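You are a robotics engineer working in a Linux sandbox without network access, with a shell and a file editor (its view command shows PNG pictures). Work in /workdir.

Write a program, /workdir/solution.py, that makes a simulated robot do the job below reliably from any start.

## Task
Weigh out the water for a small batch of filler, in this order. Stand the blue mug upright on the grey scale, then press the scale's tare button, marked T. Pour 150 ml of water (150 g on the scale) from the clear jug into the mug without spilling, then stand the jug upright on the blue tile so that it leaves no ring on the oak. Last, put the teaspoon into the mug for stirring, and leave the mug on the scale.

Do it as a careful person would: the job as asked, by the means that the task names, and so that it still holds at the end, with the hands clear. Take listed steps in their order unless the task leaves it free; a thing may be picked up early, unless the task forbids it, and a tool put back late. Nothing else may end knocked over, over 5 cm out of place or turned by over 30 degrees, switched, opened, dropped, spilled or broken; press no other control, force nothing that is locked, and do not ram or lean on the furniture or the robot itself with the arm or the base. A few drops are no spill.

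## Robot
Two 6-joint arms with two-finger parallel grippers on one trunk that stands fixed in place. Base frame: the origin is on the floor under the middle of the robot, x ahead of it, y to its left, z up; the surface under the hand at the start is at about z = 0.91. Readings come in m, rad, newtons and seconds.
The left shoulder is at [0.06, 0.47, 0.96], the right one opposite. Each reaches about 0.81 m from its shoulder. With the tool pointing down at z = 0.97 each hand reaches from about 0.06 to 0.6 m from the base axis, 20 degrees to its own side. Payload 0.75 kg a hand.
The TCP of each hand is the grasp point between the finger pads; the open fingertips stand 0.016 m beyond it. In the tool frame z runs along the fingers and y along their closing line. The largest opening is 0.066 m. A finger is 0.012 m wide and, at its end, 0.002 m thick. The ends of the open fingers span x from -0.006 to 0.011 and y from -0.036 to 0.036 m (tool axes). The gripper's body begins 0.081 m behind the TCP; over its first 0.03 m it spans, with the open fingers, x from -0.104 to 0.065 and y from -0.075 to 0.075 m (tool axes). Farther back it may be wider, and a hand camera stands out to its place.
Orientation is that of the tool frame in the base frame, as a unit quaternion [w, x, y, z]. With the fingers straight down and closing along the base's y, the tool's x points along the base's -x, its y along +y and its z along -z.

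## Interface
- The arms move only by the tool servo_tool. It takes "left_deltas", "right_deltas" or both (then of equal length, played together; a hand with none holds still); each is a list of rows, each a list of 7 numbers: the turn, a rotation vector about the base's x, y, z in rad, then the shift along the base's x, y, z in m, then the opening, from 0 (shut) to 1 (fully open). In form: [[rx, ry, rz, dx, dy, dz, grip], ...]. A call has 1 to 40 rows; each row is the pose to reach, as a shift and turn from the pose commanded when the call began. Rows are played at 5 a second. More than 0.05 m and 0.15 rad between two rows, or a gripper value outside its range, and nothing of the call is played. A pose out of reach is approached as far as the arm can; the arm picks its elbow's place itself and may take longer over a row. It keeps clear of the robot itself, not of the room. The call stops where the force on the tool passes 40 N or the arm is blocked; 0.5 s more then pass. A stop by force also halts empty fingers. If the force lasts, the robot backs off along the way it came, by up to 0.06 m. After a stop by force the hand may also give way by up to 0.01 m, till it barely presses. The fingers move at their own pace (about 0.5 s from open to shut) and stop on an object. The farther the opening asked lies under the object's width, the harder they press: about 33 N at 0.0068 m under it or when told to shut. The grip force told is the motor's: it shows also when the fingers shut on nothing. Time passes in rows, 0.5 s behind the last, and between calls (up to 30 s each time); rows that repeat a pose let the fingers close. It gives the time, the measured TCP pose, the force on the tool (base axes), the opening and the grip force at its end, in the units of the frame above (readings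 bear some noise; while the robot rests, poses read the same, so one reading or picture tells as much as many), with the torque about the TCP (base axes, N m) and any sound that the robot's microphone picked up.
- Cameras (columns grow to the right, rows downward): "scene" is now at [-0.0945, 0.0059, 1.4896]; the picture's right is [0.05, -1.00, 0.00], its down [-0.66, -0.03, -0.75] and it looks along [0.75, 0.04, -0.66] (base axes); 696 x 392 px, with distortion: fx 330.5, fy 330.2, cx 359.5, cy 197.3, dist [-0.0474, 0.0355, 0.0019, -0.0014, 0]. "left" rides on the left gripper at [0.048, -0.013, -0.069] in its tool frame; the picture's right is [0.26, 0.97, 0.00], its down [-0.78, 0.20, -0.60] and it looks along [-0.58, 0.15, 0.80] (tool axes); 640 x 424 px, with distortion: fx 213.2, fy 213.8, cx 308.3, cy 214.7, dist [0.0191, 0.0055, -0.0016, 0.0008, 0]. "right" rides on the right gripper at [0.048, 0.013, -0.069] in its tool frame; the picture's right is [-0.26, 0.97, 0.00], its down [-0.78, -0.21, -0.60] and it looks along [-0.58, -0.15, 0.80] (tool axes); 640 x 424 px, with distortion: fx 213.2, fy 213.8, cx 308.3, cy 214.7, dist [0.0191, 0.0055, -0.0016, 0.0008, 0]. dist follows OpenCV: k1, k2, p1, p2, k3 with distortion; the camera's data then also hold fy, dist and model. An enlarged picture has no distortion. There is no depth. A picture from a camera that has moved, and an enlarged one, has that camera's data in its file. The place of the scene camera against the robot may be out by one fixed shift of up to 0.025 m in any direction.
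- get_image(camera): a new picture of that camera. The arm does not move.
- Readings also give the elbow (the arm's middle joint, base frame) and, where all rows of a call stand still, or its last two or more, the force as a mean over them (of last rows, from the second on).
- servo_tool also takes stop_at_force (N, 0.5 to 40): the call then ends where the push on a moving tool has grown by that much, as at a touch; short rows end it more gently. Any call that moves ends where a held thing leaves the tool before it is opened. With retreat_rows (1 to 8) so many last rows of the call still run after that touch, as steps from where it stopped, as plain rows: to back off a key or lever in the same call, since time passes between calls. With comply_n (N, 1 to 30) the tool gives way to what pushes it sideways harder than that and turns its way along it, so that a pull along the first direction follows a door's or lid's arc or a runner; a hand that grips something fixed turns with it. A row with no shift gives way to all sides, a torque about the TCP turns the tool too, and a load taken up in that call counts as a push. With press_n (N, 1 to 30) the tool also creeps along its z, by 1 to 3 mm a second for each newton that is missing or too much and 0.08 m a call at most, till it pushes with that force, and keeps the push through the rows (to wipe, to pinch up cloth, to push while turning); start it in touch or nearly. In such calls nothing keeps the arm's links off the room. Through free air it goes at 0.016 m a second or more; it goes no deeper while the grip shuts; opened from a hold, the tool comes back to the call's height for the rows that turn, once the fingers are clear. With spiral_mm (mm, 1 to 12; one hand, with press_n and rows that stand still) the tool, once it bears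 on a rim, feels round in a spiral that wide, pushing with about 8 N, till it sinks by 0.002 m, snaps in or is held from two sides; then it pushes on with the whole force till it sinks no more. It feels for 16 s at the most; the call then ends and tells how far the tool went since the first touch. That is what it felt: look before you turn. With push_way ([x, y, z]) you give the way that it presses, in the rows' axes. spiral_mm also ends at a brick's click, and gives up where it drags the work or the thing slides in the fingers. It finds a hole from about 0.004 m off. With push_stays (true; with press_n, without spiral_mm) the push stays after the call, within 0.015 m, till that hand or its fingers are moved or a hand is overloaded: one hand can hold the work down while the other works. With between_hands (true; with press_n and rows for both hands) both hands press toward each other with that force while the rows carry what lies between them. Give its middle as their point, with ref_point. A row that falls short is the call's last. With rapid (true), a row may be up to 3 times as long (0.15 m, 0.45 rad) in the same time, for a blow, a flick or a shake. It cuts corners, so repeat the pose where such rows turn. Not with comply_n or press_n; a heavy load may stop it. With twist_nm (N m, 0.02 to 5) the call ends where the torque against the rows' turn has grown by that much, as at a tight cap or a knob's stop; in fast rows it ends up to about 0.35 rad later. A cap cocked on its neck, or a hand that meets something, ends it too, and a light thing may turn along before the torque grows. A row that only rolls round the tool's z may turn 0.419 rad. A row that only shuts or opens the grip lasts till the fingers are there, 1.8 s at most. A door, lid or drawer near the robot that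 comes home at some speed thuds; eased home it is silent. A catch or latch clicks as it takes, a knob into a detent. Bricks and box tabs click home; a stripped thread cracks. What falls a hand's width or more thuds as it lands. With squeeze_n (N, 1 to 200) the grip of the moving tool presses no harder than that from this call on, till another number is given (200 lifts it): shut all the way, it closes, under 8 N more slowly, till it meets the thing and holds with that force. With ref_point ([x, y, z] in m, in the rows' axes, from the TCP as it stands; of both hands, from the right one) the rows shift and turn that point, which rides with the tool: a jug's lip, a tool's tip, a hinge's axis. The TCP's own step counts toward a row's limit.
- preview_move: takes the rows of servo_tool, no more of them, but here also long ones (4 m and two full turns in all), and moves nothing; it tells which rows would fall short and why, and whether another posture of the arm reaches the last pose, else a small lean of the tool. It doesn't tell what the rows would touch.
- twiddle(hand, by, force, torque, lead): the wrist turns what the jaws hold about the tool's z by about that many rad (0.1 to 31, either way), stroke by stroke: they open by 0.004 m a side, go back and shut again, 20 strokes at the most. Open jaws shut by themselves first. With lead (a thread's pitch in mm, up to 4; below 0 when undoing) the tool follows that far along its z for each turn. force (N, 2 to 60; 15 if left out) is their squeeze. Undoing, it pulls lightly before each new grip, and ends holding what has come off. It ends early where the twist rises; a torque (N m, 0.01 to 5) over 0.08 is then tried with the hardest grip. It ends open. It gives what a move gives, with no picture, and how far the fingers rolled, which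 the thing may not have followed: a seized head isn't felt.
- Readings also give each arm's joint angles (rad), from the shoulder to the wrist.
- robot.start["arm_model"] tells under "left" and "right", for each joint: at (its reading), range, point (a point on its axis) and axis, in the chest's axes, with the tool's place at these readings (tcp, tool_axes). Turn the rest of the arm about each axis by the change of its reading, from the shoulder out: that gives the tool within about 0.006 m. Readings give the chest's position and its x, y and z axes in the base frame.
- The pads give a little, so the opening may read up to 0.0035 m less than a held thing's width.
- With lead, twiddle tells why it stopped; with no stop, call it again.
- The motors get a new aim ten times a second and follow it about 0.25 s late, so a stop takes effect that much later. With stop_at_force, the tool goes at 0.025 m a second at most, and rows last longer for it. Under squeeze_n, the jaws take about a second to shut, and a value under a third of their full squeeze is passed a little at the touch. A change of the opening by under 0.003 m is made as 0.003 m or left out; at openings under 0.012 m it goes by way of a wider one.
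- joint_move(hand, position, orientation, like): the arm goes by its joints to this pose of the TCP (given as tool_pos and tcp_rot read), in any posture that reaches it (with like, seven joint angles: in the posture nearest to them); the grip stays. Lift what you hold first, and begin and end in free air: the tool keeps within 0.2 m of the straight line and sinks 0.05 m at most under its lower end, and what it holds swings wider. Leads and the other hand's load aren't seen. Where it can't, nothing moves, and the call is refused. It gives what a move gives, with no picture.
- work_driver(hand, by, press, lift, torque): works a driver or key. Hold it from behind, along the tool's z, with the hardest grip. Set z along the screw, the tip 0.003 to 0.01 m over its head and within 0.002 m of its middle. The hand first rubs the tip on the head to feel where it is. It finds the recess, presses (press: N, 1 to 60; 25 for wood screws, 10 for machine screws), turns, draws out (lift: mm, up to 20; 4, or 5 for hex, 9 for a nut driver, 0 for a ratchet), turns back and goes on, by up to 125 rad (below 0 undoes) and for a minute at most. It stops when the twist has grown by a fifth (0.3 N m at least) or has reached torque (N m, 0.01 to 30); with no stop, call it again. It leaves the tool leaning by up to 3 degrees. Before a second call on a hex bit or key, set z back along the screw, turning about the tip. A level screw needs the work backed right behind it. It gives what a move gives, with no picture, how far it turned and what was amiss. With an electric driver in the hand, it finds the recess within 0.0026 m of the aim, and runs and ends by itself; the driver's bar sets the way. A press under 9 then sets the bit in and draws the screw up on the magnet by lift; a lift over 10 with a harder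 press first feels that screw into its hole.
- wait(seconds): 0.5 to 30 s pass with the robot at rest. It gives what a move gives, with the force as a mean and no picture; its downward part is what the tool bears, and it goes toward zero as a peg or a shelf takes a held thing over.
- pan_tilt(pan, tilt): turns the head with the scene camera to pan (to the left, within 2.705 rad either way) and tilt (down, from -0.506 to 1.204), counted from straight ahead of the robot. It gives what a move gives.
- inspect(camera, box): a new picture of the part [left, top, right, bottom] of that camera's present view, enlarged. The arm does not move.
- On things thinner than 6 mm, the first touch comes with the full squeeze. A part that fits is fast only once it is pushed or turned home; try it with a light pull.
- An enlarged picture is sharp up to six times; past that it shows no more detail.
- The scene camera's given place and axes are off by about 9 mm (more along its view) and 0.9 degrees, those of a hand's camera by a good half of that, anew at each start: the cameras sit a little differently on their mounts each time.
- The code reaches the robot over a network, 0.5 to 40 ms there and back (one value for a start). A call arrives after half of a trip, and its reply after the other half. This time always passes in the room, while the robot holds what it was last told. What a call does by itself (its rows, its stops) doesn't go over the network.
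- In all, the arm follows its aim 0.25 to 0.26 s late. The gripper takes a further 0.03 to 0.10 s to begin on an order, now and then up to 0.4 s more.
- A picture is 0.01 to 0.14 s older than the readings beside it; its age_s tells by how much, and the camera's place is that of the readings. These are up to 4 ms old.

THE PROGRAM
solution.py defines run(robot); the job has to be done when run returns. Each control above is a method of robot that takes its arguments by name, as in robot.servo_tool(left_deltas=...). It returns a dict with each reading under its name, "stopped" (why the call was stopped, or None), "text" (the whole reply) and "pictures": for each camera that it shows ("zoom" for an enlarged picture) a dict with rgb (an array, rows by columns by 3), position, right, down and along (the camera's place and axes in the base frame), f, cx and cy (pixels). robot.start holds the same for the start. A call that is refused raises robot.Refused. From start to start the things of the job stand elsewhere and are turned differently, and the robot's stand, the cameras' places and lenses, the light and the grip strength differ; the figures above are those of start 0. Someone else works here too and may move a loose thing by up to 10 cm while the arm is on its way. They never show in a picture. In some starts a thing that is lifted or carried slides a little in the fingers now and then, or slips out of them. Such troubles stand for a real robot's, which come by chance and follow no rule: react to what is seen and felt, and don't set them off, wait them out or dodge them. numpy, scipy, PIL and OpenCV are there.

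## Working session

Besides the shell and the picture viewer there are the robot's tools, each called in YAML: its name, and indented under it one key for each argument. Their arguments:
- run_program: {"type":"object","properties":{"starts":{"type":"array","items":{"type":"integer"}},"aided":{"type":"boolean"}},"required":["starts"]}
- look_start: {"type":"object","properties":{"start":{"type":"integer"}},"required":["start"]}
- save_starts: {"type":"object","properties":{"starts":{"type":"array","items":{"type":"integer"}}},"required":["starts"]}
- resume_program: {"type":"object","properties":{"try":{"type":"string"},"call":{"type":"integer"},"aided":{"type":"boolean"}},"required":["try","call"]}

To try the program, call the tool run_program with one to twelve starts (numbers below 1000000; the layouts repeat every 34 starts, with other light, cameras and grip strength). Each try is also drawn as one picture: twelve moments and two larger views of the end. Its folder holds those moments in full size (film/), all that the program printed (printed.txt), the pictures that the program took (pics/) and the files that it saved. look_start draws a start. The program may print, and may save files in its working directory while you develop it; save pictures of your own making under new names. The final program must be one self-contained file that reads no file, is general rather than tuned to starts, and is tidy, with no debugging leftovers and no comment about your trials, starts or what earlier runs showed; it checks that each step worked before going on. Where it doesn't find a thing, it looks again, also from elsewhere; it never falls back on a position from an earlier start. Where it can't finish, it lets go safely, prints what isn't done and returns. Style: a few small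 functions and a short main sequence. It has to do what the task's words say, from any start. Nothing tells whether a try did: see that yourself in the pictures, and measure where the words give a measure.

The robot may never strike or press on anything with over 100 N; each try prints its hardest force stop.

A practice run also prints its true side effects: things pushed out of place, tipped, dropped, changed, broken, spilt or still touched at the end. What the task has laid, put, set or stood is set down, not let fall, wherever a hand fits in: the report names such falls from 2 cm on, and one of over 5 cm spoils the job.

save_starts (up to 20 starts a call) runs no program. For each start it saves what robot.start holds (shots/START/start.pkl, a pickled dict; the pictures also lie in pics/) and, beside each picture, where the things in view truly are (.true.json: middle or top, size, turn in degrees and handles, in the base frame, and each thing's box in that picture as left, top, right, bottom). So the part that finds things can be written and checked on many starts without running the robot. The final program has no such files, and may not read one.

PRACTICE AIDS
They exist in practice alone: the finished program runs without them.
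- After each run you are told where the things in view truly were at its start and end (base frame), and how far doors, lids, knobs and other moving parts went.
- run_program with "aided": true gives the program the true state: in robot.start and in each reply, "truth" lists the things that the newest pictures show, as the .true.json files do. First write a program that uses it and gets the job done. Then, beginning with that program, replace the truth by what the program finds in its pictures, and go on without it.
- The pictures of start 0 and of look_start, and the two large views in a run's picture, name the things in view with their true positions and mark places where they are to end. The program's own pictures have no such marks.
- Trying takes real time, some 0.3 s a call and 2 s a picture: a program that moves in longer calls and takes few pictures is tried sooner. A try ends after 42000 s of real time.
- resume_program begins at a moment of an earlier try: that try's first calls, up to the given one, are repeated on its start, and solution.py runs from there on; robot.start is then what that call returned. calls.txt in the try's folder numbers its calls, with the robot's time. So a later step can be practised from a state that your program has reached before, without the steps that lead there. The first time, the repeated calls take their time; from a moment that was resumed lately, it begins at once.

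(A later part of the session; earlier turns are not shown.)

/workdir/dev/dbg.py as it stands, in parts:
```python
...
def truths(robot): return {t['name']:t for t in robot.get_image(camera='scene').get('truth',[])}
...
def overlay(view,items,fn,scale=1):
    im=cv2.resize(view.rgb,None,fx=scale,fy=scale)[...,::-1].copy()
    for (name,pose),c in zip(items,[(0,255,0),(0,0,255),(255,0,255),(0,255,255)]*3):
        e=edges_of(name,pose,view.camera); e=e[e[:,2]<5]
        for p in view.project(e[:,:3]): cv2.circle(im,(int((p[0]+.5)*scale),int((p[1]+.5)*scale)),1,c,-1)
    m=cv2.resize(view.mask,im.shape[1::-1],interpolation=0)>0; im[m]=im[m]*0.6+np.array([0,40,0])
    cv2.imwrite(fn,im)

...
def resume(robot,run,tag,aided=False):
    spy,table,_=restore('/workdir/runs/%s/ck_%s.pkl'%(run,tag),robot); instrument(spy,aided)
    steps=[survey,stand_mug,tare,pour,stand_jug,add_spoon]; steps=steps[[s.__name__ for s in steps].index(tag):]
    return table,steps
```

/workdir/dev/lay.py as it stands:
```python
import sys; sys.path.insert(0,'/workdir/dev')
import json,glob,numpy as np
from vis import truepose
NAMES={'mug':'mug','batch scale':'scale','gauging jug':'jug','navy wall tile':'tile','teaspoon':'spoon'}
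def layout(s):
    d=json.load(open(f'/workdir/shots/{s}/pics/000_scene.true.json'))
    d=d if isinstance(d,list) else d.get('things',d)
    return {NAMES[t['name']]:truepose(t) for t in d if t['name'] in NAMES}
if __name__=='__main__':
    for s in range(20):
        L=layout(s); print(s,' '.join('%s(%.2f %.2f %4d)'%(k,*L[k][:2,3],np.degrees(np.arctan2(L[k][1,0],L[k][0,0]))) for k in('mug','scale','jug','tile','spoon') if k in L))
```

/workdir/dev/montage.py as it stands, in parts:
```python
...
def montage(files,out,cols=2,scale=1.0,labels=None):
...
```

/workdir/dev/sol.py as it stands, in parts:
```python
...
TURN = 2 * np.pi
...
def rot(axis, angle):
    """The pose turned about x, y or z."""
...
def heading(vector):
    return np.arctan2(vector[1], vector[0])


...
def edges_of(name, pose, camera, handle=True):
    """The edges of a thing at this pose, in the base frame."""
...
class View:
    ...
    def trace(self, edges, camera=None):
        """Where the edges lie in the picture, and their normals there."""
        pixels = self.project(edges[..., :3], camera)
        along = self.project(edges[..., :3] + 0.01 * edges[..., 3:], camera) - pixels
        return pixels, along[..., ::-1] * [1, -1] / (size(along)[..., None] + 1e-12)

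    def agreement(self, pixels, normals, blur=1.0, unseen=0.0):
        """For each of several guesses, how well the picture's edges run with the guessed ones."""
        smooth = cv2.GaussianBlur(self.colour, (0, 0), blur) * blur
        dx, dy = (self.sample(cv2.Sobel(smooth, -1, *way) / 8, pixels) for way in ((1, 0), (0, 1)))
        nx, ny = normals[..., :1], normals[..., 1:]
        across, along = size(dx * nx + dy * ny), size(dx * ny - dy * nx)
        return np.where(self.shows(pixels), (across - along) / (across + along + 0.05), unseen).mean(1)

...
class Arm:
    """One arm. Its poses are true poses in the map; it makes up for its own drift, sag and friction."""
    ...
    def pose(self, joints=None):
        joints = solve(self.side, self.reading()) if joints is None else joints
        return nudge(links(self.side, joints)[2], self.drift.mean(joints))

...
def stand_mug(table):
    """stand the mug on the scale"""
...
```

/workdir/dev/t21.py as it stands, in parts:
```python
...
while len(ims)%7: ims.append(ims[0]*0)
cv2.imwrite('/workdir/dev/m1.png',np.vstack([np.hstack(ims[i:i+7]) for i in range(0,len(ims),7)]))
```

```bash
cd /workdir; cat runs/017_start10/log.txt | cut -c1-260 | sed -n 1,110p; ls runs/017_start10 runs/017_start10/film
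```

```text
   == STEP find the things
   CHECKPOINT survey 0
1 servo_tool t2.8 l n9 p[ 297.9  519.3 1189.2] F[10.3  1.  12.4] w66.1
2 servo_tool t5.1 r n9 p[ 297.1 -519.4 1189.5] F[ 9.4 -0.5 11.9] w66.1
3 pan_tilt t6.2
4 get_image scene
5 inspect scene
6 inspect scene
   -- search scale (566 -39 905 y-77 t0)
7 inspect scene
8 inspect scene
   -- search mug (565 -232 910 y-174 t0)
9 inspect scene
10 inspect scene
11 inspect scene
   -- search jug (435 321 910 y104 t0)
12 inspect scene
13 inspect scene
   -- search tile (603 338 910 y73 t0)
14 inspect scene
15 inspect scene
   -- search cup False
16 inspect scene
17 inspect scene
18 inspect scene
19 inspect scene
   -- search spoon (332 32 910 y175 t0)
20 servo_tool t13.8 l n27 p[ 353.4  174.9 1145.4] F[-10.1  11.7 -10.3] w66.1
21 get_image left
   -- register  n152 [-21.    3.3  -6.2  10.6 -22.   25.7]
22 servo_tool t17.2 l n11 p[ 249.9  109.5 1142.5] F[ -3.4  16.1 -12.5] w66.1
23 get_image left
   -- register  n177 [-1.1  3.4  3.3 -2.9  4.6  5.4]
24 servo_tool t26.0 l n38 p[ 272.1  525.  1185.9] F[10.4  0.5  9.7] w66.1
25 servo_tool t31.7 r n26 p[ 376.8 -199.5 1146.1] F[-8.4 -8.5 -6.6] w66.1
26 get_image right
   -- register  n208 [-17.3  12.   -0.4 -21.1  -2.  -33.5]
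27 servo_tool t35.5 r n13 p[ 282.5 -114.6 1147.3] F[ -4.  -14.5 -11.3] w66.1
28 get_image right
   -- register  n220 [-4.5 -1.9  2.2 15.1 -9.6 -9.5]
29 servo_tool t44.2 r n37 p[ 275.9 -511.1 1191.1] F[ 9.1 -0.3  9.5] w66.1
   == STEP stand the mug on the scale
30 get_image scene
   CHECKPOINT stand_mug 30
31 inspect scene
   -- match scale 0.81
   -- update scale True (566 -39 910 y-77 t0)
32 inspect scene
   -- match mug 0.55
   -- update mug True (562 -231 910 y-174 t0)
33 inspect scene
   -- match mug 0.56
   -- update mug True (562 -231 910 y-174 t0)
   >> take mug
34 servo_tool t49.9 r n24 p[ 428.3 -232.4 1057.6] F[-0.1 -0.7  4.8] w39.9
35 servo_tool t50.7 r n1 p[ 431.7 -230.7 1063.2] F[-1.3  1.2 -4.1] w39.9
36 inspect scene
37 get_image right
   -- register  n125 [-1.2  2.5 -0.2 -3.6 -9.7  8.4]
   -- match mug 0.6
   -- match mug 0.62
38 servo_tool t53.6 r n8 p[ 476.8 -222.9 1007.9] F[-11.3  -8.5  -0.9] w39.9
39 servo_tool t54.3 r n1 p[ 477.3 -223.  1007.6] F[-0.3  0.4 -6.6] w39.9
40 servo_tool t55.0 r n1 p[ 477.1 -223.4 1007.7] F[ 2.9  2.6 -5.6] w39.9
41 servo_tool t55.7 r n1 p[ 477.3 -223.9 1009.4] F[ 6.9  7.1 -3.2] w39.9
42 inspect scene
43 get_image right
   -- register  n101 [0.3 0.2 0.2 4.3 1.9 4.7]
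   -- match mug 0.6
   -- match mug 0.82
44 servo_tool t57.5 r n4 p[ 487.5 -222.8  978.9] F[1.2 1.3 6.3] w39.9
45 servo_tool t58.2 r n1 p[ 487.6 -220.5  976.1] F[-11.5  -7.7  -1.8] w39.9
46 inspect scene
47 get_image right
   -- register  n87 [-0.8 -0.5  0.4 -0.6  6.  -2.2]
   -- match mug 0.62
   -- match mug 0.71
48 servo_tool t59.7 r n1 p[ 488.1 -220.6  976. ] F[-8.5 -5.5  1.1] w8.8
49 servo_tool t61.0 r n4 p[ 489.8 -219.3 1009.5] F[  1.4   2.2 -12.7] w8.8
50 servo_tool t61.7 r n1 p[ 487.2 -221.8 1007.2] F[15.5  9.8 -4.6] w8.8
51 get_image right
   -- register  n34 [-0.3 -0.4  0.5 -1.1  3.4 -1.1]
52 inspect scene
   -- register ['mug'] n76 [  0.3   0.7  -0.7 -14.4 -13.6  -0.3]
53 get_image scene
   -- track True (563 -233 941 y-174 t2) ERR [ 1.6 -3.2  0.4] yaw -173 tilt 1
   >> set_down scale
54 servo_tool t66.1 r n21 p[ 499.1 -136.1 1058.6] F[-1.5  0.1 -1.3] w0.0 STOP stopped in row 13 (right hand): the held thing left the tool; the commanded pose is now the measured one
   >> recover
55 servo_tool t67.2 l n3 p[ 269.1  524.7 1184.9] F[-1.3 -2.9 -4.1] w66.1
   >> release
56 servo_tool t68.4 r n1 p[ 499.2 -136.3 1058.7] F[ 3.5  2.  -0.8] w30.1
57 servo_tool t70.5 r n8 p[ 482.4 -153.8 1128.4] F[ 1.6  0.9 -9.1] w30.1
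58 servo_tool t76.9 r n29 p[ 274.3 -510.7 1201.3] F[9.3 0.5 8.9] w30.1
59 inspect scene
   -- match scale 0.81
   -- update scale True (566 -38 910 y-77 t0)
60 inspect scene
   -- match jug 0.56
   -- update jug True (435 320 910 y104 t0)
61 inspect scene
   -- match tile 0.8
   -- update tile True (604 338 910 y72 t0)
62 inspect scene
   -- match spoon 0.86
   -- update spoon True (332 32 910 y175 t0)
63 inspect scene
   -- match scale 0.81
   -- update scale True (566 -38 910 y-77 t0)
64 inspect scene
runs/017_start10:
calls.txt
ck_g.pkl
ck_stand_mug.pkl
ck_survey.pkl
film
film.png
log.txt
pics
printed.txt
solution.py

runs/017_start10/film:
00_0s.png
01_14s.png
02_44s.png
03_55s.png
04_68s.png
05_96s.png
06_108s.png
07_137s.png
08_168s.png
09_199s.png
10_238s.png
11_268s.png
```

```bash
cd /workdir; cat runs/018_start10/log.txt | cut -c1-260 | sed -n 1,60p; ls runs/018_start10; cat solution.py; cat runs/018_start10/calls.txt | cut -c1-300 | sed -n 28,60p
```

```text
31 inspect scene
   -- match scale 0.81
   -- update scale True (566 -39 910 y-77 t0)
32 inspect scene
   -- match mug 0.56
   -- update mug True (562 -231 910 y-174 t0)
33 inspect scene
   -- match mug 0.56
   -- update mug True (562 -231 910 y-174 t0)
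   >> take mug
34 servo_tool t50.0 r n24 p[ 428.8 -232.2 1058. ] F[-0.8 -0.1  4.9] w39.9
35 servo_tool t50.7 r n1 p[ 431.4 -231.  1062.2] F[-2.2 -1.5 -6.6] w39.9
36 inspect scene
37 get_image right
   -- register  n121 [-1.1  2.4  0.1 -5.1 -8.1  6. ]
   -- match mug 0.6
   -- match mug 0.59
   -- spin mug (562 -231 910 y-174 t0) (562 -231 910 y-174 t0)
38 servo_tool t53.6 r n8 p[ 477.2 -223.7 1007.8] F[-10.8  -8.1  -2. ] w39.9
39 servo_tool t54.3 r n1 p[ 476.9 -222.2 1006.4] F[-2.2 -1.  -6.3] w39.9
40 servo_tool t55.0 r n1 p[ 477.7 -223.3 1007.7] F[ 4.3  1.5 -6.8] w39.9
41 servo_tool t55.7 r n1 p[ 476.  -224.4 1008.1] F[13.7  8.9 -0.7] w39.9
42 servo_tool t56.5 r n1 p[ 475.3 -221.6 1010.5] F[ 1.1  3.2 -5.9] w39.9
43 servo_tool t57.2 r n1 p[ 477.6 -223.9 1011.7] F[ 3.5  4.5 -5.1] w39.9
44 inspect scene
45 get_image right
   -- register  n93 [-0.2 -0.  -0.2  2.9  1.9  2.5]
   -- match mug 0.59
   -- match mug 0.74
46 servo_tool t59.1 r n4 p[ 487.4 -224.5  981.3] F[1.1 2.1 6.3] w39.9
47 servo_tool t59.8 r n1 p[ 487.3 -220.2  976. ] F[-10.7 -10.5  -1.8] w39.9
48 servo_tool t60.5 r n1 p[ 486.3 -219.5  975.5] F[ 1.6  0.4 -6.7] w39.9
49 servo_tool t61.2 r n1 p[ 488.1 -222.7  976.2] F[ 0.6  0.8 -5.7] w39.9
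50 servo_tool t61.9 r n1 p[ 488.1 -221.9  977. ] F[ 0.2  0.2 -6.2] w39.9
51 inspect scene
52 get_image right
   -- register  n85 [-0.5 -0.2  0.6  1.3  2.8  1.1]
   -- match mug 0.65
   -- match mug 0.75
53 servo_tool t63.3 r n1 p[ 488.5 -221.3  978. ] F[1.4 2.  0.6] w8.8
54 servo_tool t64.7 r n4 p[ 489.5 -219.7 1010.5] F[  1.4   1.2 -12.1] w8.8
55 servo_tool t65.4 r n1 p[ 487.5 -223.8 1007.4] F[13.7 12.6 -2.4] w8.8
56 get_image right
   -- register  n34 [-0.   0.2  0.3  1.7  1.7  0.7]
57 inspect scene
   -- register ['mug'] n73 [-1.4  0.3  0.8 -5.  -7.6  0.3]
   -- track True (560 -233 940 y-174 t0)
   >> set_down scale
58 servo_tool t70.5 r n21 p[ 512.7  -89.1 1059.8] F[-6.7 -5.3 -4.7] w0.0 STOP stopped in row 18 (right hand): the held thing left the tool; the commanded pose is now the measured one [('left_grip_force', 0.0), ('right_grip_force', 17.7)]
calls.txt
film
film.png
log.txt
pics
printed.txt
solution.py
spin_37.pkl
import sys; sys.path.insert(0,'/workdir/dev')
import dbg, sol, numpy as np
def run(robot):
    s=0 if robot.start['time']<0 else None
    table,steps=dbg.resume(robot,open('/workdir/dev/which').read().strip(),'stand_mug')
    try: sol.stand_mug(table)
    except sol.Trouble as e: print(e)
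28 35.6 s get_image
29 44.2 s servo_tool
30 44.2 s get_image
31 44.2 s inspect
32 44.2 s inspect
33 44.3 s inspect
34 50.0 s servo_tool
35 50.7 s servo_tool
36 50.7 s inspect
37 50.7 s get_image
38 53.6 s servo_tool
39 54.3 s servo_tool
40 55.0 s servo_tool
41 55.7 s servo_tool
42 56.5 s servo_tool
43 57.2 s servo_tool
44 57.2 s inspect
45 57.2 s get_image
46 59.1 s servo_tool
47 59.8 s servo_tool
48 60.5 s servo_tool
49 61.2 s servo_tool
50 61.9 s servo_tool
51 61.9 s inspect
52 61.9 s get_image
53 63.3 s servo_tool
54 64.7 s servo_tool
55 65.4 s servo_tool
56 65.4 s get_image
57 65.7 s inspect
58 70.5 s servo_tool
```

```bash
cd /workdir; ls runs/018_start10/pics runs/018_start10/film; cat dev/montage.py; cat dev/which; ls runs/019_start0/pics
```

```text
runs/018_start10/film:
00_0s.png
01_5s.png
02_14s.png
03_26s.png
04_32s.png
05_44s.png
06_44s.png
07_50s.png
08_55s.png
09_60s.png
10_66s.png
11_71s.png

runs/018_start10/pics:
036_scene.json
036_scene.png
037_zoom.json
037_zoom.png
038_zoom.json
038_zoom.png
039_zoom.json
039_zoom.png
043_zoom.json
043_zoom.png
044_right.json
044_right.png
052_zoom.json
052_zoom.png
053_right.json
053_right.png
060_zoom.json
060_zoom.png
061_right.json
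061_right.png
065_right.json
065_right.png
066_zoom.json
066_zoom.png
import sys, cv2, numpy as np
def montage(files,out,cols=2,scale=1.0,labels=None):
    ims=[]
    for i,f in enumerate(files):
        im=cv2.imread(f) if isinstance(f,str) else f.copy()
        if scale!=1: im=cv2.resize(im,None,fx=scale,fy=scale,interpolation=cv2.INTER_AREA if scale<1 else cv2.INTER_CUBIC)
        lab=labels[i] if labels else (f[-34:] if isinstance(f,str) else str(i))
        cv2.putText(im,lab,(4,14),cv2.FONT_HERSHEY_SIMPLEX,0.45,(0,255,255),1)
        ims.append(im)
    h=max(i.shape[0] for i in ims); w=max(i.shape[1] for i in ims)
    rows=(len(ims)+cols-1)//cols
    M=np.zeros((rows*h,cols*w,3),np.uint8)
    for i,im in enumerate(ims):
        M[i//cols*h:i//cols*h+im.shape[0],i%cols*w:i%cols*w+im.shape[1]]=im
    cv2.imwrite(out,M)
if __name__=='__main__':
    montage(sys.argv[4:],sys.argv[1],int(sys.argv[2]),float(sys.argv[3]))
017_start0
035_scene.json
035_scene.png
036_zoom.json
036_zoom.png
037_zoom.json
037_zoom.png
038_zoom.json
038_zoom.png
042_zoom.json
042_zoom.png
043_right.json
043_right.png
049_zoom.json
049_zoom.png
050_right.json
050_right.png
053_zoom.json
053_zoom.png
054_right.json
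054_right.png
059_right.json
059_right.png
060_zoom.json
060_zoom.png
064_zoom.json
064_zoom.png
065_right.json
065_right.png
066_right.json
066_right.png
067_zoom.json
067_zoom.png
082_zoom.json
082_zoom.png
```

View /workdir/runs/018_start10/film.png

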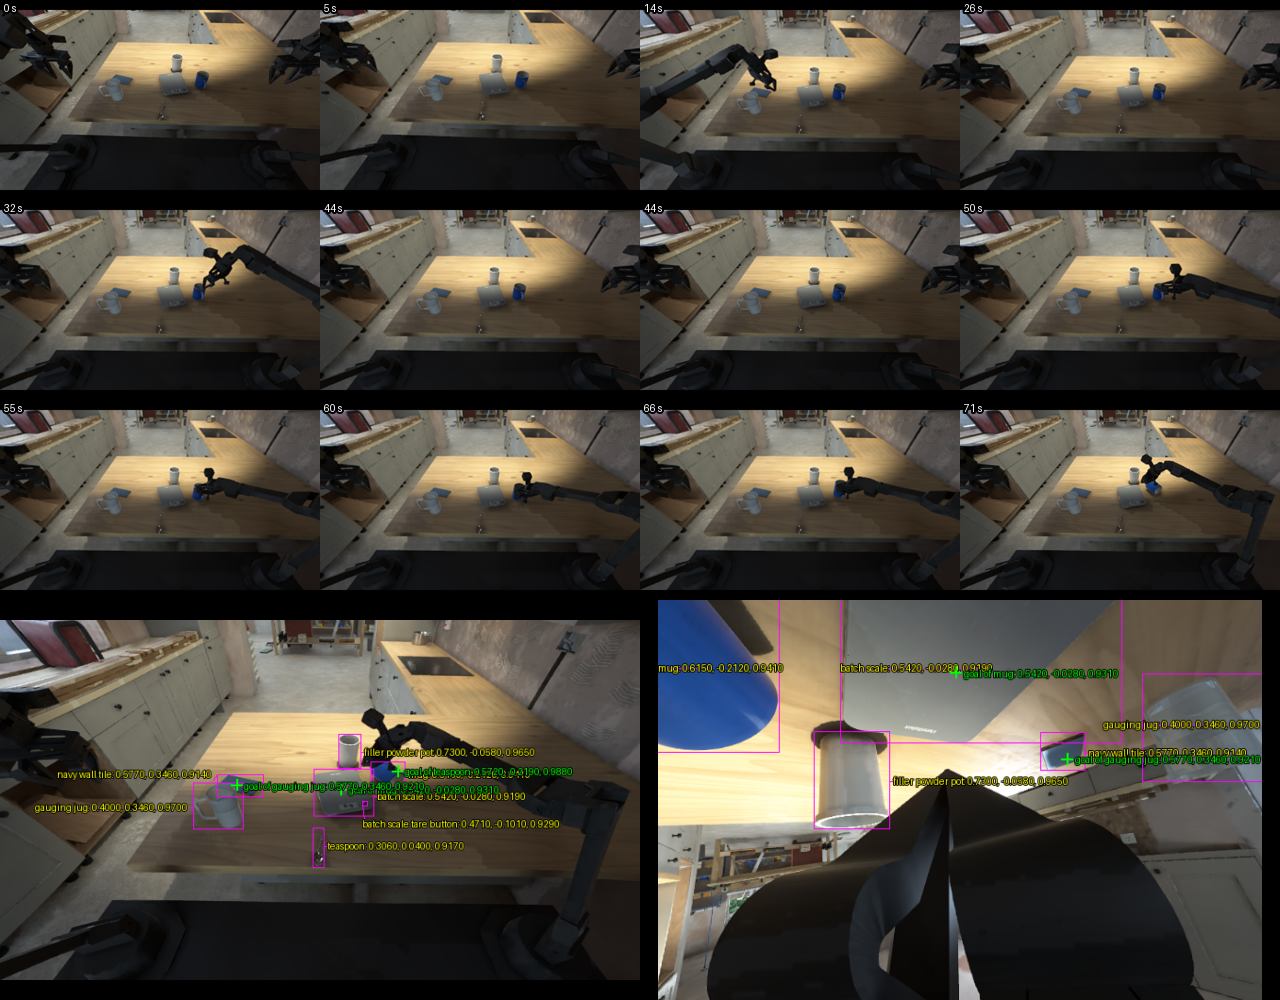

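```bash
cd /workdir; sed -n 1,200p runs/018_start10/printed.txt | head -20; cat > solution.py <<'E'
import sys; sys.path.insert(0,'/workdir/dev')
import dbg, sol, numpy as np
from sol import *
def run(robot):
    def show(r):
        t=dbg.truths(robot).get('mug')
        print('%.1f'%r['time'],1000*np.array(r['right_tool_pos']),'w %.1f f %.1f'%(1000*r['right_grip_width'],r['right_grip_force']),r.get('stopped'),t and (1000*np.array(t['centre']),t['yaw'],t['tilt']))
    show(robot.start)
    for k in range(3): show(robot.wait(seconds=2))
    for k in range(4): show(robot.servo_tool(right_deltas=[[0,0,0,0,0,.006*(i+1),0] for i in range(2)]))
    for k in range(8): show(robot.servo_tool(right_deltas=[[0,0,0,0.002*(i+1),.012*(i+1),0,0] for i in range(2)]))
    for k in range(3): show(robot.wait(seconds=2))
E
```

```text
the mug has slipped out of the right hand
```

resume_program:
  try: "018_start10"
  call: 55
  aided: true

```text
start 10: the program ran to its end; ended at 92 s after 37 calls; force stops 0; side effects: mug blue is still touched; picture: runs/020_start10/film.png
truly, at the start (base frame, m): mug middle [0.521, -0.221, 0.957], turned -173.0 degrees; batch scale middle [0.542, -0.028, 0.919], turned -77.0 degrees; batch scale tare button middle [0.471, -0.101, 0.929], slid to -0.0 (shut 0.0, open 0.002); gauging jug middle [0.4, 0.346, 0.97], turned 105.0 degrees; navy wall tile middle [0.577, 0.346, 0.914], turned 73.0 degrees; teaspoon middle [0.306, 0.04, 0.917], turned 175.0 degrees
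truly, at the end (base frame, m): mug middle [0.553, -0.03, 1.042], turned -172.0 degrees; batch scale middle [0.542, -0.028, 0.919], turned -77.0 degrees; batch scale tare button middle [0.471, -0.101, 0.929], slid to -0.0 (shut 0.0, open 0.002); gauging jug middle [0.4, 0.346, 0.97], turned 105.0 degrees; navy wall tile middle [0.577, 0.346, 0.914], turned 73.0 degrees; teaspoon middle [0.306, 0.04, 0.917], turned 175.0 degrees; filler powder pot middle [0.73, -0.058, 0.965], turned 90.0 degrees
truly, parts that move: batch scale tare button slides from 0 (shut) to 2 (open) mm: -0 at the start, -0 to -0 on the way, -0 at the end
65.4 [ 487.4 -223.7 1006.9] w 8.8 f 23.3 None (array([ 520., -223.,  986.]), -173.0, 1)
67.9 [ 487.3 -224.2 1007.1] w 8.8 f 22.7 None (array([ 519., -224.,  986.]), -173.0, 3)
70.4 [ 487.  -224.7 1007.6] w 8.8 f 23.3 None (array([ 518., -224.,  986.]), -173.0, 3)
72.9 [ 486.8 -224.9 1007.9] w 8.8 f 22.9 None (array([ 518., -224.,  986.]), -173.0, 3)
73.9 [ 485.4 -226.1 1013.3] w 8.8 f 23.1 None (array([ 517., -226.,  991.]), -173.0, 4)
74.8 [ 486.2 -225.4 1025.1] w 8.8 f 23.0 None (array([ 517., -225., 1003.]), -173.0, 4)
75.7 [ 487.2 -224.7 1036.6] w 8.8 f 23.3 None (array([ 518., -224., 1015.]), -173.0, 4)
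76.6 [ 488.  -224.1 1048.9] w 8.8 f 23.3 None (array([ 519., -223., 1027.]), -173.0, 4)
77.6 [ 489.  -203.  1068.2] w 8.8 f 23.1 None (array([ 521., -201., 1047.]), -173.0, 3)
78.5 [ 493.2 -178.2 1066.9] w 8.8 f 23.2 None (array([ 525., -176., 1045.]), -173.0, 3)
79.4 [ 496.7 -154.6 1065.8] w 8.8 f 22.7 None (array([ 529., -153., 1044.]), -172.0, 3)
80.3 [ 501.2 -131.  1065.5] w 8.8 f 23.4 None (array([ 533., -129., 1044.]), -172.0, 3)
81.3 [ 505.2 -106.7 1064.6] w 8.8 f 23.4 None (array([ 538., -105., 1043.]), -172.0, 3)
82.2 [ 510.2  -81.9 1064.5] w 8.8 f 23.0 None (array([ 543.,  -80., 1043.]), -172.0, 3)
83.3 [ 515.1  -58.1 1064.1] w 8.8 f 22.9 None (array([ 548.,  -56., 1042.]), -172.0, 2)
84.2 [ 518.9  -33.9 1063.5] w 8.8 f 23.4 None (array([ 553.,  -31., 1042.]), -172.0, 2)
86.8 [ 519.   -33.5 1063.9] w 8.8 f 23.2 None (array([ 553.,  -30., 1042.]), -172.0, 2)
89.3 [ 519.2  -33.3 1064. ] w 8.8 f 22.6 None (array([ 553.,  -30., 1042.]), -172.0, 2)
91.8 [ 519.2  -33.1 1063.9] w 8.8 f 23.2 None (array([ 553.,  -30., 1042.]), -172.0, 2)
```

```bash
cd /workdir; cat > solution.py <<'E'
import sys; sys.path.insert(0,'/workdir/dev')
import dbg, sol, numpy as np
from sol import *
def run(robot):
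    table,steps=dbg.resume(robot,'017_start10','stand_mug')
    def show(r):
        t=dbg.truths(robot).get('mug')
        print('%.1f'%r['time'],1000*np.array(r['right_tool_pos']),'w %.1f f %.1f'%(1000*r['right_grip_width'],r['right_grip_force']),r.get('stopped'),t and (1000*np.array(t['centre']),t['yaw'],t['tilt']))
    play=Arm.play
    def p(arm,goals,*a,**k):
        if arm.load and len(goals)>12:
            for g in goals: P=arm.pose(g)@arm.hold; print('  plan',1000*P[:3,3],'%.0f %.0f'%(np.degrees(heading(P[:,0])),np.degrees(np.arccos(min(1,P[2,2])))),np.degrees(g))
            for i in range(0,len(goals),5):
                try: play(arm,goals[i:i+5])
                finally: show(arm.reply)
        else: play(arm,goals,*a,**k)
    Arm.play=p
    try: sol.stand_mug(table)
    except sol.Trouble as e: print(e)
E
```

```text
(no output)
```

resume_program:
  try: "017_start10"
  call: 30
  aided: true

```text
start 10: the program ran to its end; ended at 89 s after 49 calls; force stops 0; side effects: none; picture: runs/021_start10/film.png
truly, at the start (base frame, m): mug middle [0.521, -0.221, 0.957], turned -173.0 degrees; batch scale middle [0.542, -0.028, 0.919], turned -77.0 degrees; batch scale tare button middle [0.471, -0.101, 0.929], slid to -0.0 (shut 0.0, open 0.002); gauging jug middle [0.4, 0.346, 0.97], turned 105.0 degrees; navy wall tile middle [0.577, 0.346, 0.914], turned 73.0 degrees; teaspoon middle [0.306, 0.04, 0.917], turned 175.0 degrees
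truly, at the end (base frame, m): mug middle [0.54, -0.042, 0.975], turned -121.0 degrees; batch scale middle [0.542, -0.028, 0.919], turned -77.0 degrees; batch scale tare button middle [0.471, -0.101, 0.929], slid to -0.0 (shut 0.0, open 0.002); gauging jug middle [0.4, 0.346, 0.97], turned 105.0 degrees; navy wall tile middle [0.577, 0.346, 0.914], turned 73.0 degrees; teaspoon middle [0.306, 0.04, 0.917], turned 175.0 degrees
truly, parts that move: batch scale tare button slides from 0 (shut) to 2 (open) mm: -0 at the start, -0 to -0 on the way, -0 at the end
  plan [ 558.6 -234.5  953.9] -174 1 [ 38.4  17.   88.  -30.2  44.8  49.2]
  plan [ 554.3 -236.8  967.8] -174 1 [ 38.5  15.5  87.3 -29.3  46.9  47.9]
  plan [ 550.  -239.   981.7] -174 1 [ 38.6  14.1  86.3 -28.4  49.1  46.6]
  plan [ 552.1 -226.2  981.6] -171 1 [ 38.6  15.   85.2 -26.2  48.   42.5]
  plan [ 554.1 -213.3  981.5] -168 1 [ 38.6  15.9  84.  -23.9  47.1  38.2]
  plan [ 555.9 -200.6  981.5] -165 1 [ 38.5  16.9  82.6 -21.3  46.3  33.7]
  plan [ 557.5 -187.8  981.4] -161 1 [ 38.4  18.   81.2 -18.6  45.7  29.1]
  plan [ 559.  -175.2  981.4] -158 1 [ 38.3  19.2  79.6 -15.8  45.3  24.3]
  plan [ 560.3 -162.6  981.3] -155 1 [ 38.2  20.4  77.9 -12.8  45.1  19.5]
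  plan [ 561.4 -150.   981.2] -151 1 [38.  21.8 76.1 -9.8 45.2 14.7]
  plan [ 562.4 -137.6  981.2] -148 0 [37.9 23.2 74.1 -6.8 45.5  9.8]
  plan [ 563.2 -125.3  981.1] -145 0 [37.8 24.7 71.9 -3.8 46.   5.1]
  plan [ 563.9 -113.   981.1] -142 0 [37.7 26.3 69.6 -0.9 46.8  0.4]
  plan [ 564.4 -100.9  981. ] -138 0 [37.5 28.  67.   1.9 47.9 -4.2]
  plan [564.8 -88.9 981. ] -135 0 [37.4 29.8 64.3  4.6 49.2 -8.5]
  plan [565.1 -77.1 981. ] -132 0 [ 37.4  31.8  61.3   7.2  50.7 -12.7]
  plan [565.3 -65.4 980.9] -129 0 [ 37.3  33.8  58.    9.5  52.6 -16.6]
  plan [565.3 -53.8 980.9] -125 0 [ 37.2  36.1  54.5  11.7  54.6 -20.2]
  plan [565.3 -42.4 980.8] -122 0 [ 37.2  38.5  50.5  13.6  57.  -23.6]
  plan [568.7 -39.6 968.3] -122 0 [ 37.2  39.6  51.2  13.9  55.3 -24.2]
  plan [572.1 -36.9 955.8] -122 0 [ 37.2  40.7  51.7  14.2  53.7 -24.7]
63.6 [ 480.4 -211.5 1058.6] w 8.8 f 22.8 None (array([ 514., -206., 1040.]), -166.0, 1)
65.1 [ 492.9 -163.5 1057.6] w 8.8 f 22.9 None (array([ 524., -149., 1041.]), -150.0, 1)
66.6 [ 506.  -115.2 1057.8] w 8.8 f 22.2 None (array([ 529.,  -95., 1039.]), -133.0, 5)
68.3 [ 518.6  -74.  1042.7] w 8.8 f 23.1 None (array([ 536.,  -49., 1025.]), -120.0, 5)
69.0 [ 522.6  -71.6 1031.4] w 8.8 f 23.7 None (array([ 540.,  -47., 1014.]), -120.0, 5)
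```

```bash
cd /workdir; grep -n "spin\|search mug\|update mug\|match mug" runs/017_start0/log.txt | head -30; cat > dev/t28.py <<'E'
import sys; sys.path.insert(0,'/workdir/dev')
import dbg, pickle, glob, numpy as np
from sol import *
from montage import montage
fs=sys.argv[1:]; ims=[]
for f in fs:
    views,name,pose=pickle.load(open(f,'rb'))
    poses=[pose@rot('z',t) for t in np.arange(0,TURN,0.05)]
    for i,view in enumerate(views):
        s=view.agreement(*view.trace(np.array([edges_of(name,p,view.camera) for p in poses])),1.2,0.15)
        print(f,i,(100*s[::4]).astype(int),s.argmax()*0.05)
        dbg.overlay(view,[(name,pose)],'/tmp/o%d.png'%len(ims)); ims.append('/tmp/o%d.png'%len(ims))
montage(ims,'/workdir/dev/m1.png',2,0.9)
E
python dev/t28.py runs/019_start0/spin_*.pkl runs/018_start10/spin_*.pkl
```

```text
12:   -- search mug (475 -314 910 y163 t0)
48:   -- match mug 0.59
49:   -- update mug True (473 -313 910 y163 t0)
51:   -- match mug 0.59
52:   -- update mug True (473 -313 910 y163 t0)
60:   -- match mug 0.76
61:   -- match mug 0.68
72:   -- match mug 0.61
73:   -- update mug True (473 -313 910 y-60 t0)
90:   -- match mug 0.63
91:   -- update mug True (473 -313 910 y-61 t0)
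93:   -- match mug 0.61
94:   -- update mug True (473 -313 910 y-61 t0)
101:   -- match mug 0.62
102:   -- match mug 0.28
113:   -- match mug 0.62
114:   -- update mug True (473 -313 910 y163 t0)
131:   -- match mug 0.57
132:   -- update mug True (473 -313 910 y163 t0)
134:   -- match mug 0.6
135:   -- update mug True (473 -313 910 y163 t0)
142:   -- match mug 0.74
143:   -- match mug 0.62
154:   -- match mug 0.63
155:   -- update mug True (473 -313 910 y-60 t0)
172:   -- match mug 0.63
173:   -- update mug True (473 -313 910 y-61 t0)
175:   -- match mug 0.6
176:   -- update mug True (473 -313 910 y-61 t0)
183:   -- match mug 0.63
runs/019_start0/spin_36.pkl 0 [24 24 24 24 24 24 24 24 24 24 24 24 24 24 24 24 24 23 22 20 21 22 22 21 21 21 22 22 23 23 21 22] 3.0
runs/019_start0/spin_36.pkl 1 [62 59 52 43 43 46 47 47 49 47 49 54 56 53 53 53 53 53 53 55 53 49 47 48 47 47 46 43 43 50 53 52] 0.0
runs/018_start10/spin_37.pkl 0 [51 41 33 35 38 38 40 41 40 41 41 41 41 41 41 41 41 39 36 36 34 34 34 33 32 30 36 42 42 40 39 43] 0.0
runs/018_start10/spin_37.pkl 1 [53 48 43 34 36 39 40 41 41 41 42 45 48 46 46 46 46 46 46 47 45 43 43 44 43 43 40 37 35 41 45 46] 0.0
```

View /workdir/dev/m1.png

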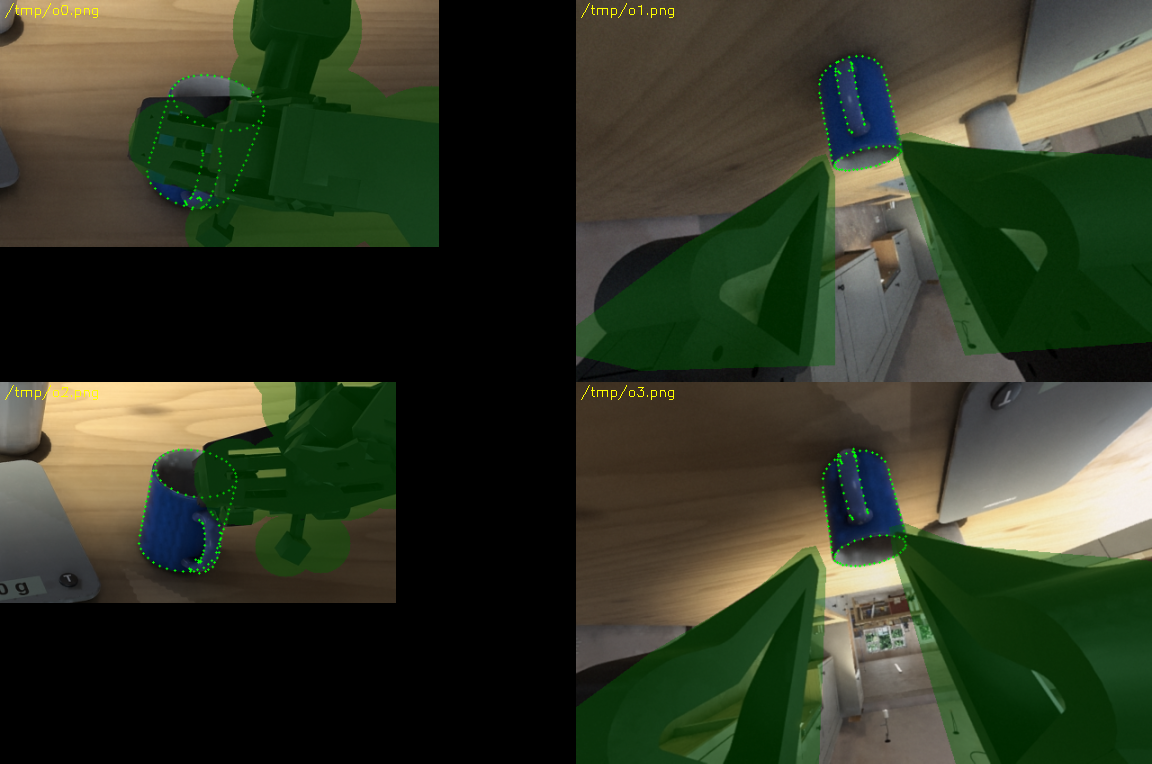

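```bash
cd /workdir; cat dev/fake.py dev/t11.py dev/t18.py
```

```text
import numpy as np, cv2, pickle, glob
RUNS=sorted(glob.glob('/workdir/runs/00[78]_start*'),key=lambda r:int(r.split('start')[1]))
class Fake:
    Refused=RuntimeError
    def __init__(s,run):
        s.D=D=pickle.load(open(run+'/data.pkl','rb')); s.start=D['start']; s.name=run.split('start')[1]; p=s.p=D['scene']
        s.truth={t['name']:t for t in D['end']}
        s.k=4; s.F=p['f']*s.k; s.C=np.array([p['cx'],p['cy']])*s.k; W,H=696*s.k,392*s.k
        K=np.array([[p['f'],0,p['cx']],[0,p['fy'],p['cy']],[0,0,1]]); N=np.array([[s.F,0,s.C[0]],[0,s.F,s.C[1]],[0,0,1]])
        s.big=cv2.remap(p['rgb'],*cv2.initUndistortRectifyMap(K,p['dist'],None,N,(W,H),cv2.CV_32FC1),cv2.INTER_CUBIC)
        for z in D['tiles']:
            a=s.F/z['f']; A=np.array([[a,0,s.C[0]-a*z['cx']],[0,a,s.C[1]-a*z['cy']]])
            m=cv2.warpAffine(np.full(z['rgb'].shape[:2],255,np.uint8),A,(W,H))==255
            s.big[m]=cv2.warpAffine(z['rgb'],A,(W,H),flags=cv2.INTER_CUBIC,borderMode=cv2.BORDER_REPLICATE)[m]
        s.count=0
    def pan_tilt(s,**k): return s.start
    def get_image(s,camera): return dict(pictures={'scene':s.p})
    def inspect(s,camera,box):
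        s.count+=1
        l,t,r,b=box; k=min(696/(r-l),390/(b-t)); f=s.p['f']*k; c=np.array([347.5,194.5])-(np.array([l+r,t+b])/2-[s.p['cx'],s.p['cy']])*k
        a=f/s.F; src=s.big if a>0.7 else cv2.GaussianBlur(s.big,(0,0),0.4/a)
        im=cv2.warpAffine(src,np.array([[a,0,c[0]-a*s.C[0]],[0,a,c[1]-a*s.C[1]]]),(696,390),flags=cv2.INTER_CUBIC)
        z={q:s.p[q] for q in('position','right','down','along')}; z.update(f=f,cx=c[0],cy=c[1],rgb=im)
        return dict(pictures={'zoom':z})
import sys; sys.path.insert(0,'/workdir/dev')
from fake import *
from sol import *
from vis import truepose, rectify
import time, pickle
N={'mug':'mug','scale':'batch scale','jug':'gauging jug','tile':'navy wall tile','spoon':'teaspoon'}
def align(things,truth):
    A=np.array([things[n][:2,3] for n in('mug','scale','jug','tile')]); B=np.array([truth[n][:2,3] for n in('mug','scale','jug','tile')])
    a,b=A-A.mean(0),B-B.mean(0); th=np.arctan2((a[:,0]*b[:,1]-a[:,1]*b[:,0]).sum(),(a*b).sum())
    return shift(*B.mean(0))@rot('z',th)@shift(*-A.mean(0))
def one(run):
    F=Fake(run); t=Table(F); t.face(); t0=time.time(); s=''; sh={}
    v=t.zoom(grid(*zip(*WORKTOP),[TABLE,TABLE+0.1]))
    for name in('scale','mug','jug','tile','cup','spoon'):
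        ok=t.search(name,v); sh[name]=' '.join('%.2f'%e[1] for e in t.tried)
        if not ok: print(F.name,'NOT FOUND',name,sh[name]); *_,t.things[name],t.views[name]=max(t.tried,key=lambda e:e[0])
        if name in('scale','tile'): v.camera=t.level()@v.camera
    tr={n:truepose(F.truth[N[n]]) for n in N}; A=align(t.things,tr)
    for n in t.things:
        s+=' %s[%s]'%(n[:2],sh[n])
        if n in N:
            g=gap(tr[n],A@t.things[n]); y=np.degrees(g[5]); y=(y+90)%180-90 if n=='tile' else y; s+='(%.0f %.0f %.0f)'%(1000*g[0],1000*g[1],y)
    print(F.name,s,'%.1f'%(time.time()-t0),flush=True)
    return dict(name=F.name,things=t.things,views=t.views,truth={n:inv(A)@tr[n] for n in tr},corr=t.correction,A=A)
if __name__=='__main__':
    from multiprocessing import Pool
    out=Pool(2).map(one,RUNS,1); pickle.dump([o for o in out if o],open('/workdir/dev/maps.pkl','wb'))
import sys; sys.path.insert(0,'/workdir/dev')
from sol import *
import sol, time, pickle
from lay import layout
class Dummy(Arm):
    def __init__(s,side,table):
        s.side,s.table=side,table; s.drift,s.offset=Drift(side),np.zeros(6); s.load=None; s.hold=np.eye(4)
class Tb: pass
def pit(P): return np.degrees(np.arcsin(-P[2,2]))
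def one(s):
    t=Tb(); t.things=T=layout(s); T['cup']=flat(T['scale'][0,3]+0.19,T['scale'][1,3]-0.09,0); t.arms=A=L,R=Dummy('left',t),Dummy('right',t); t0=time.time(); out='%2d'%s
    t.wide=Tb(); t.wide.camera=shift(-.09,0,1.49)
    for a in A: a.mount=shift(.048,0,-.069)
    def fetch(name,kinds,uses):
        nonlocal out
        m,_,p=top(grips(A,name,kinds,uses)); out+=' | %s %2.0f'%(name,1000*max(m,0))
        if m<0.012 and name in HANDLE:
            arm=min(A,key=lambda a:size(T[name][:3,3]-SHOULDER[a.side])); pl=handy_places(arm,name); u=lambda a,h:islice((e for e in placings(a,name,h,pl,'table') if e[0]>.002),6)
            m,_,q=top(grips([arm],name,['rim'],[u])); out+=' turn %2.0f'%(1000*max(m,0))
            if q: out+=' p%2.0f'%pit(q[1]); T[name]=top(u(arm,inv(q[1])))[2]; m,_,p=top(grips(A,name,kinds,uses)); out+=' -> %2.0f'%(1000*max(m,0))
        if p: out+=' %s p%2.0f%s'%(p[0].side[0],pit(p[1]),'h' if p[2]==0.04 else '')
        return p[0],inv(p[1])
    try:
        a,h=fetch('mug',['rim','handle'],[scale_places]); T['mug']=top(scale_places(a,h))[2]
        m,_,p=top(presses(A,T)); out+=' | tare %2.0f %s p%2.0f'%(1000*m,p[0].side[0],pit(p[1]))
        a,h=fetch('jug',['handle'],[pours,tile_places]); a.hold=h; pl=top(tile_places(a,h))[2]; start=T.pop('jug')@inv(h); a.pose=lambda:start; t.blind=False
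        m,me,(way,lip,lo)=top(watched_pours(a)); out+=' lip %.1f %2.0f %2.0f %s'%(lip,1000*m,1000*me,'' if lo is None else 'LOOK'); T['jug']=pl
        a,h=fetch('spoon',['stem'],[dips]); out+=' p%2.0f'%pit(top(dips(a,h))[2])
    except TypeError: out+=' FAIL'
    print(out,'%.0fs'%(time.time()-t0),flush=True)
if __name__=='__main__':
    from multiprocessing import Pool
    Pool(2).map(one,range(20),1)
```

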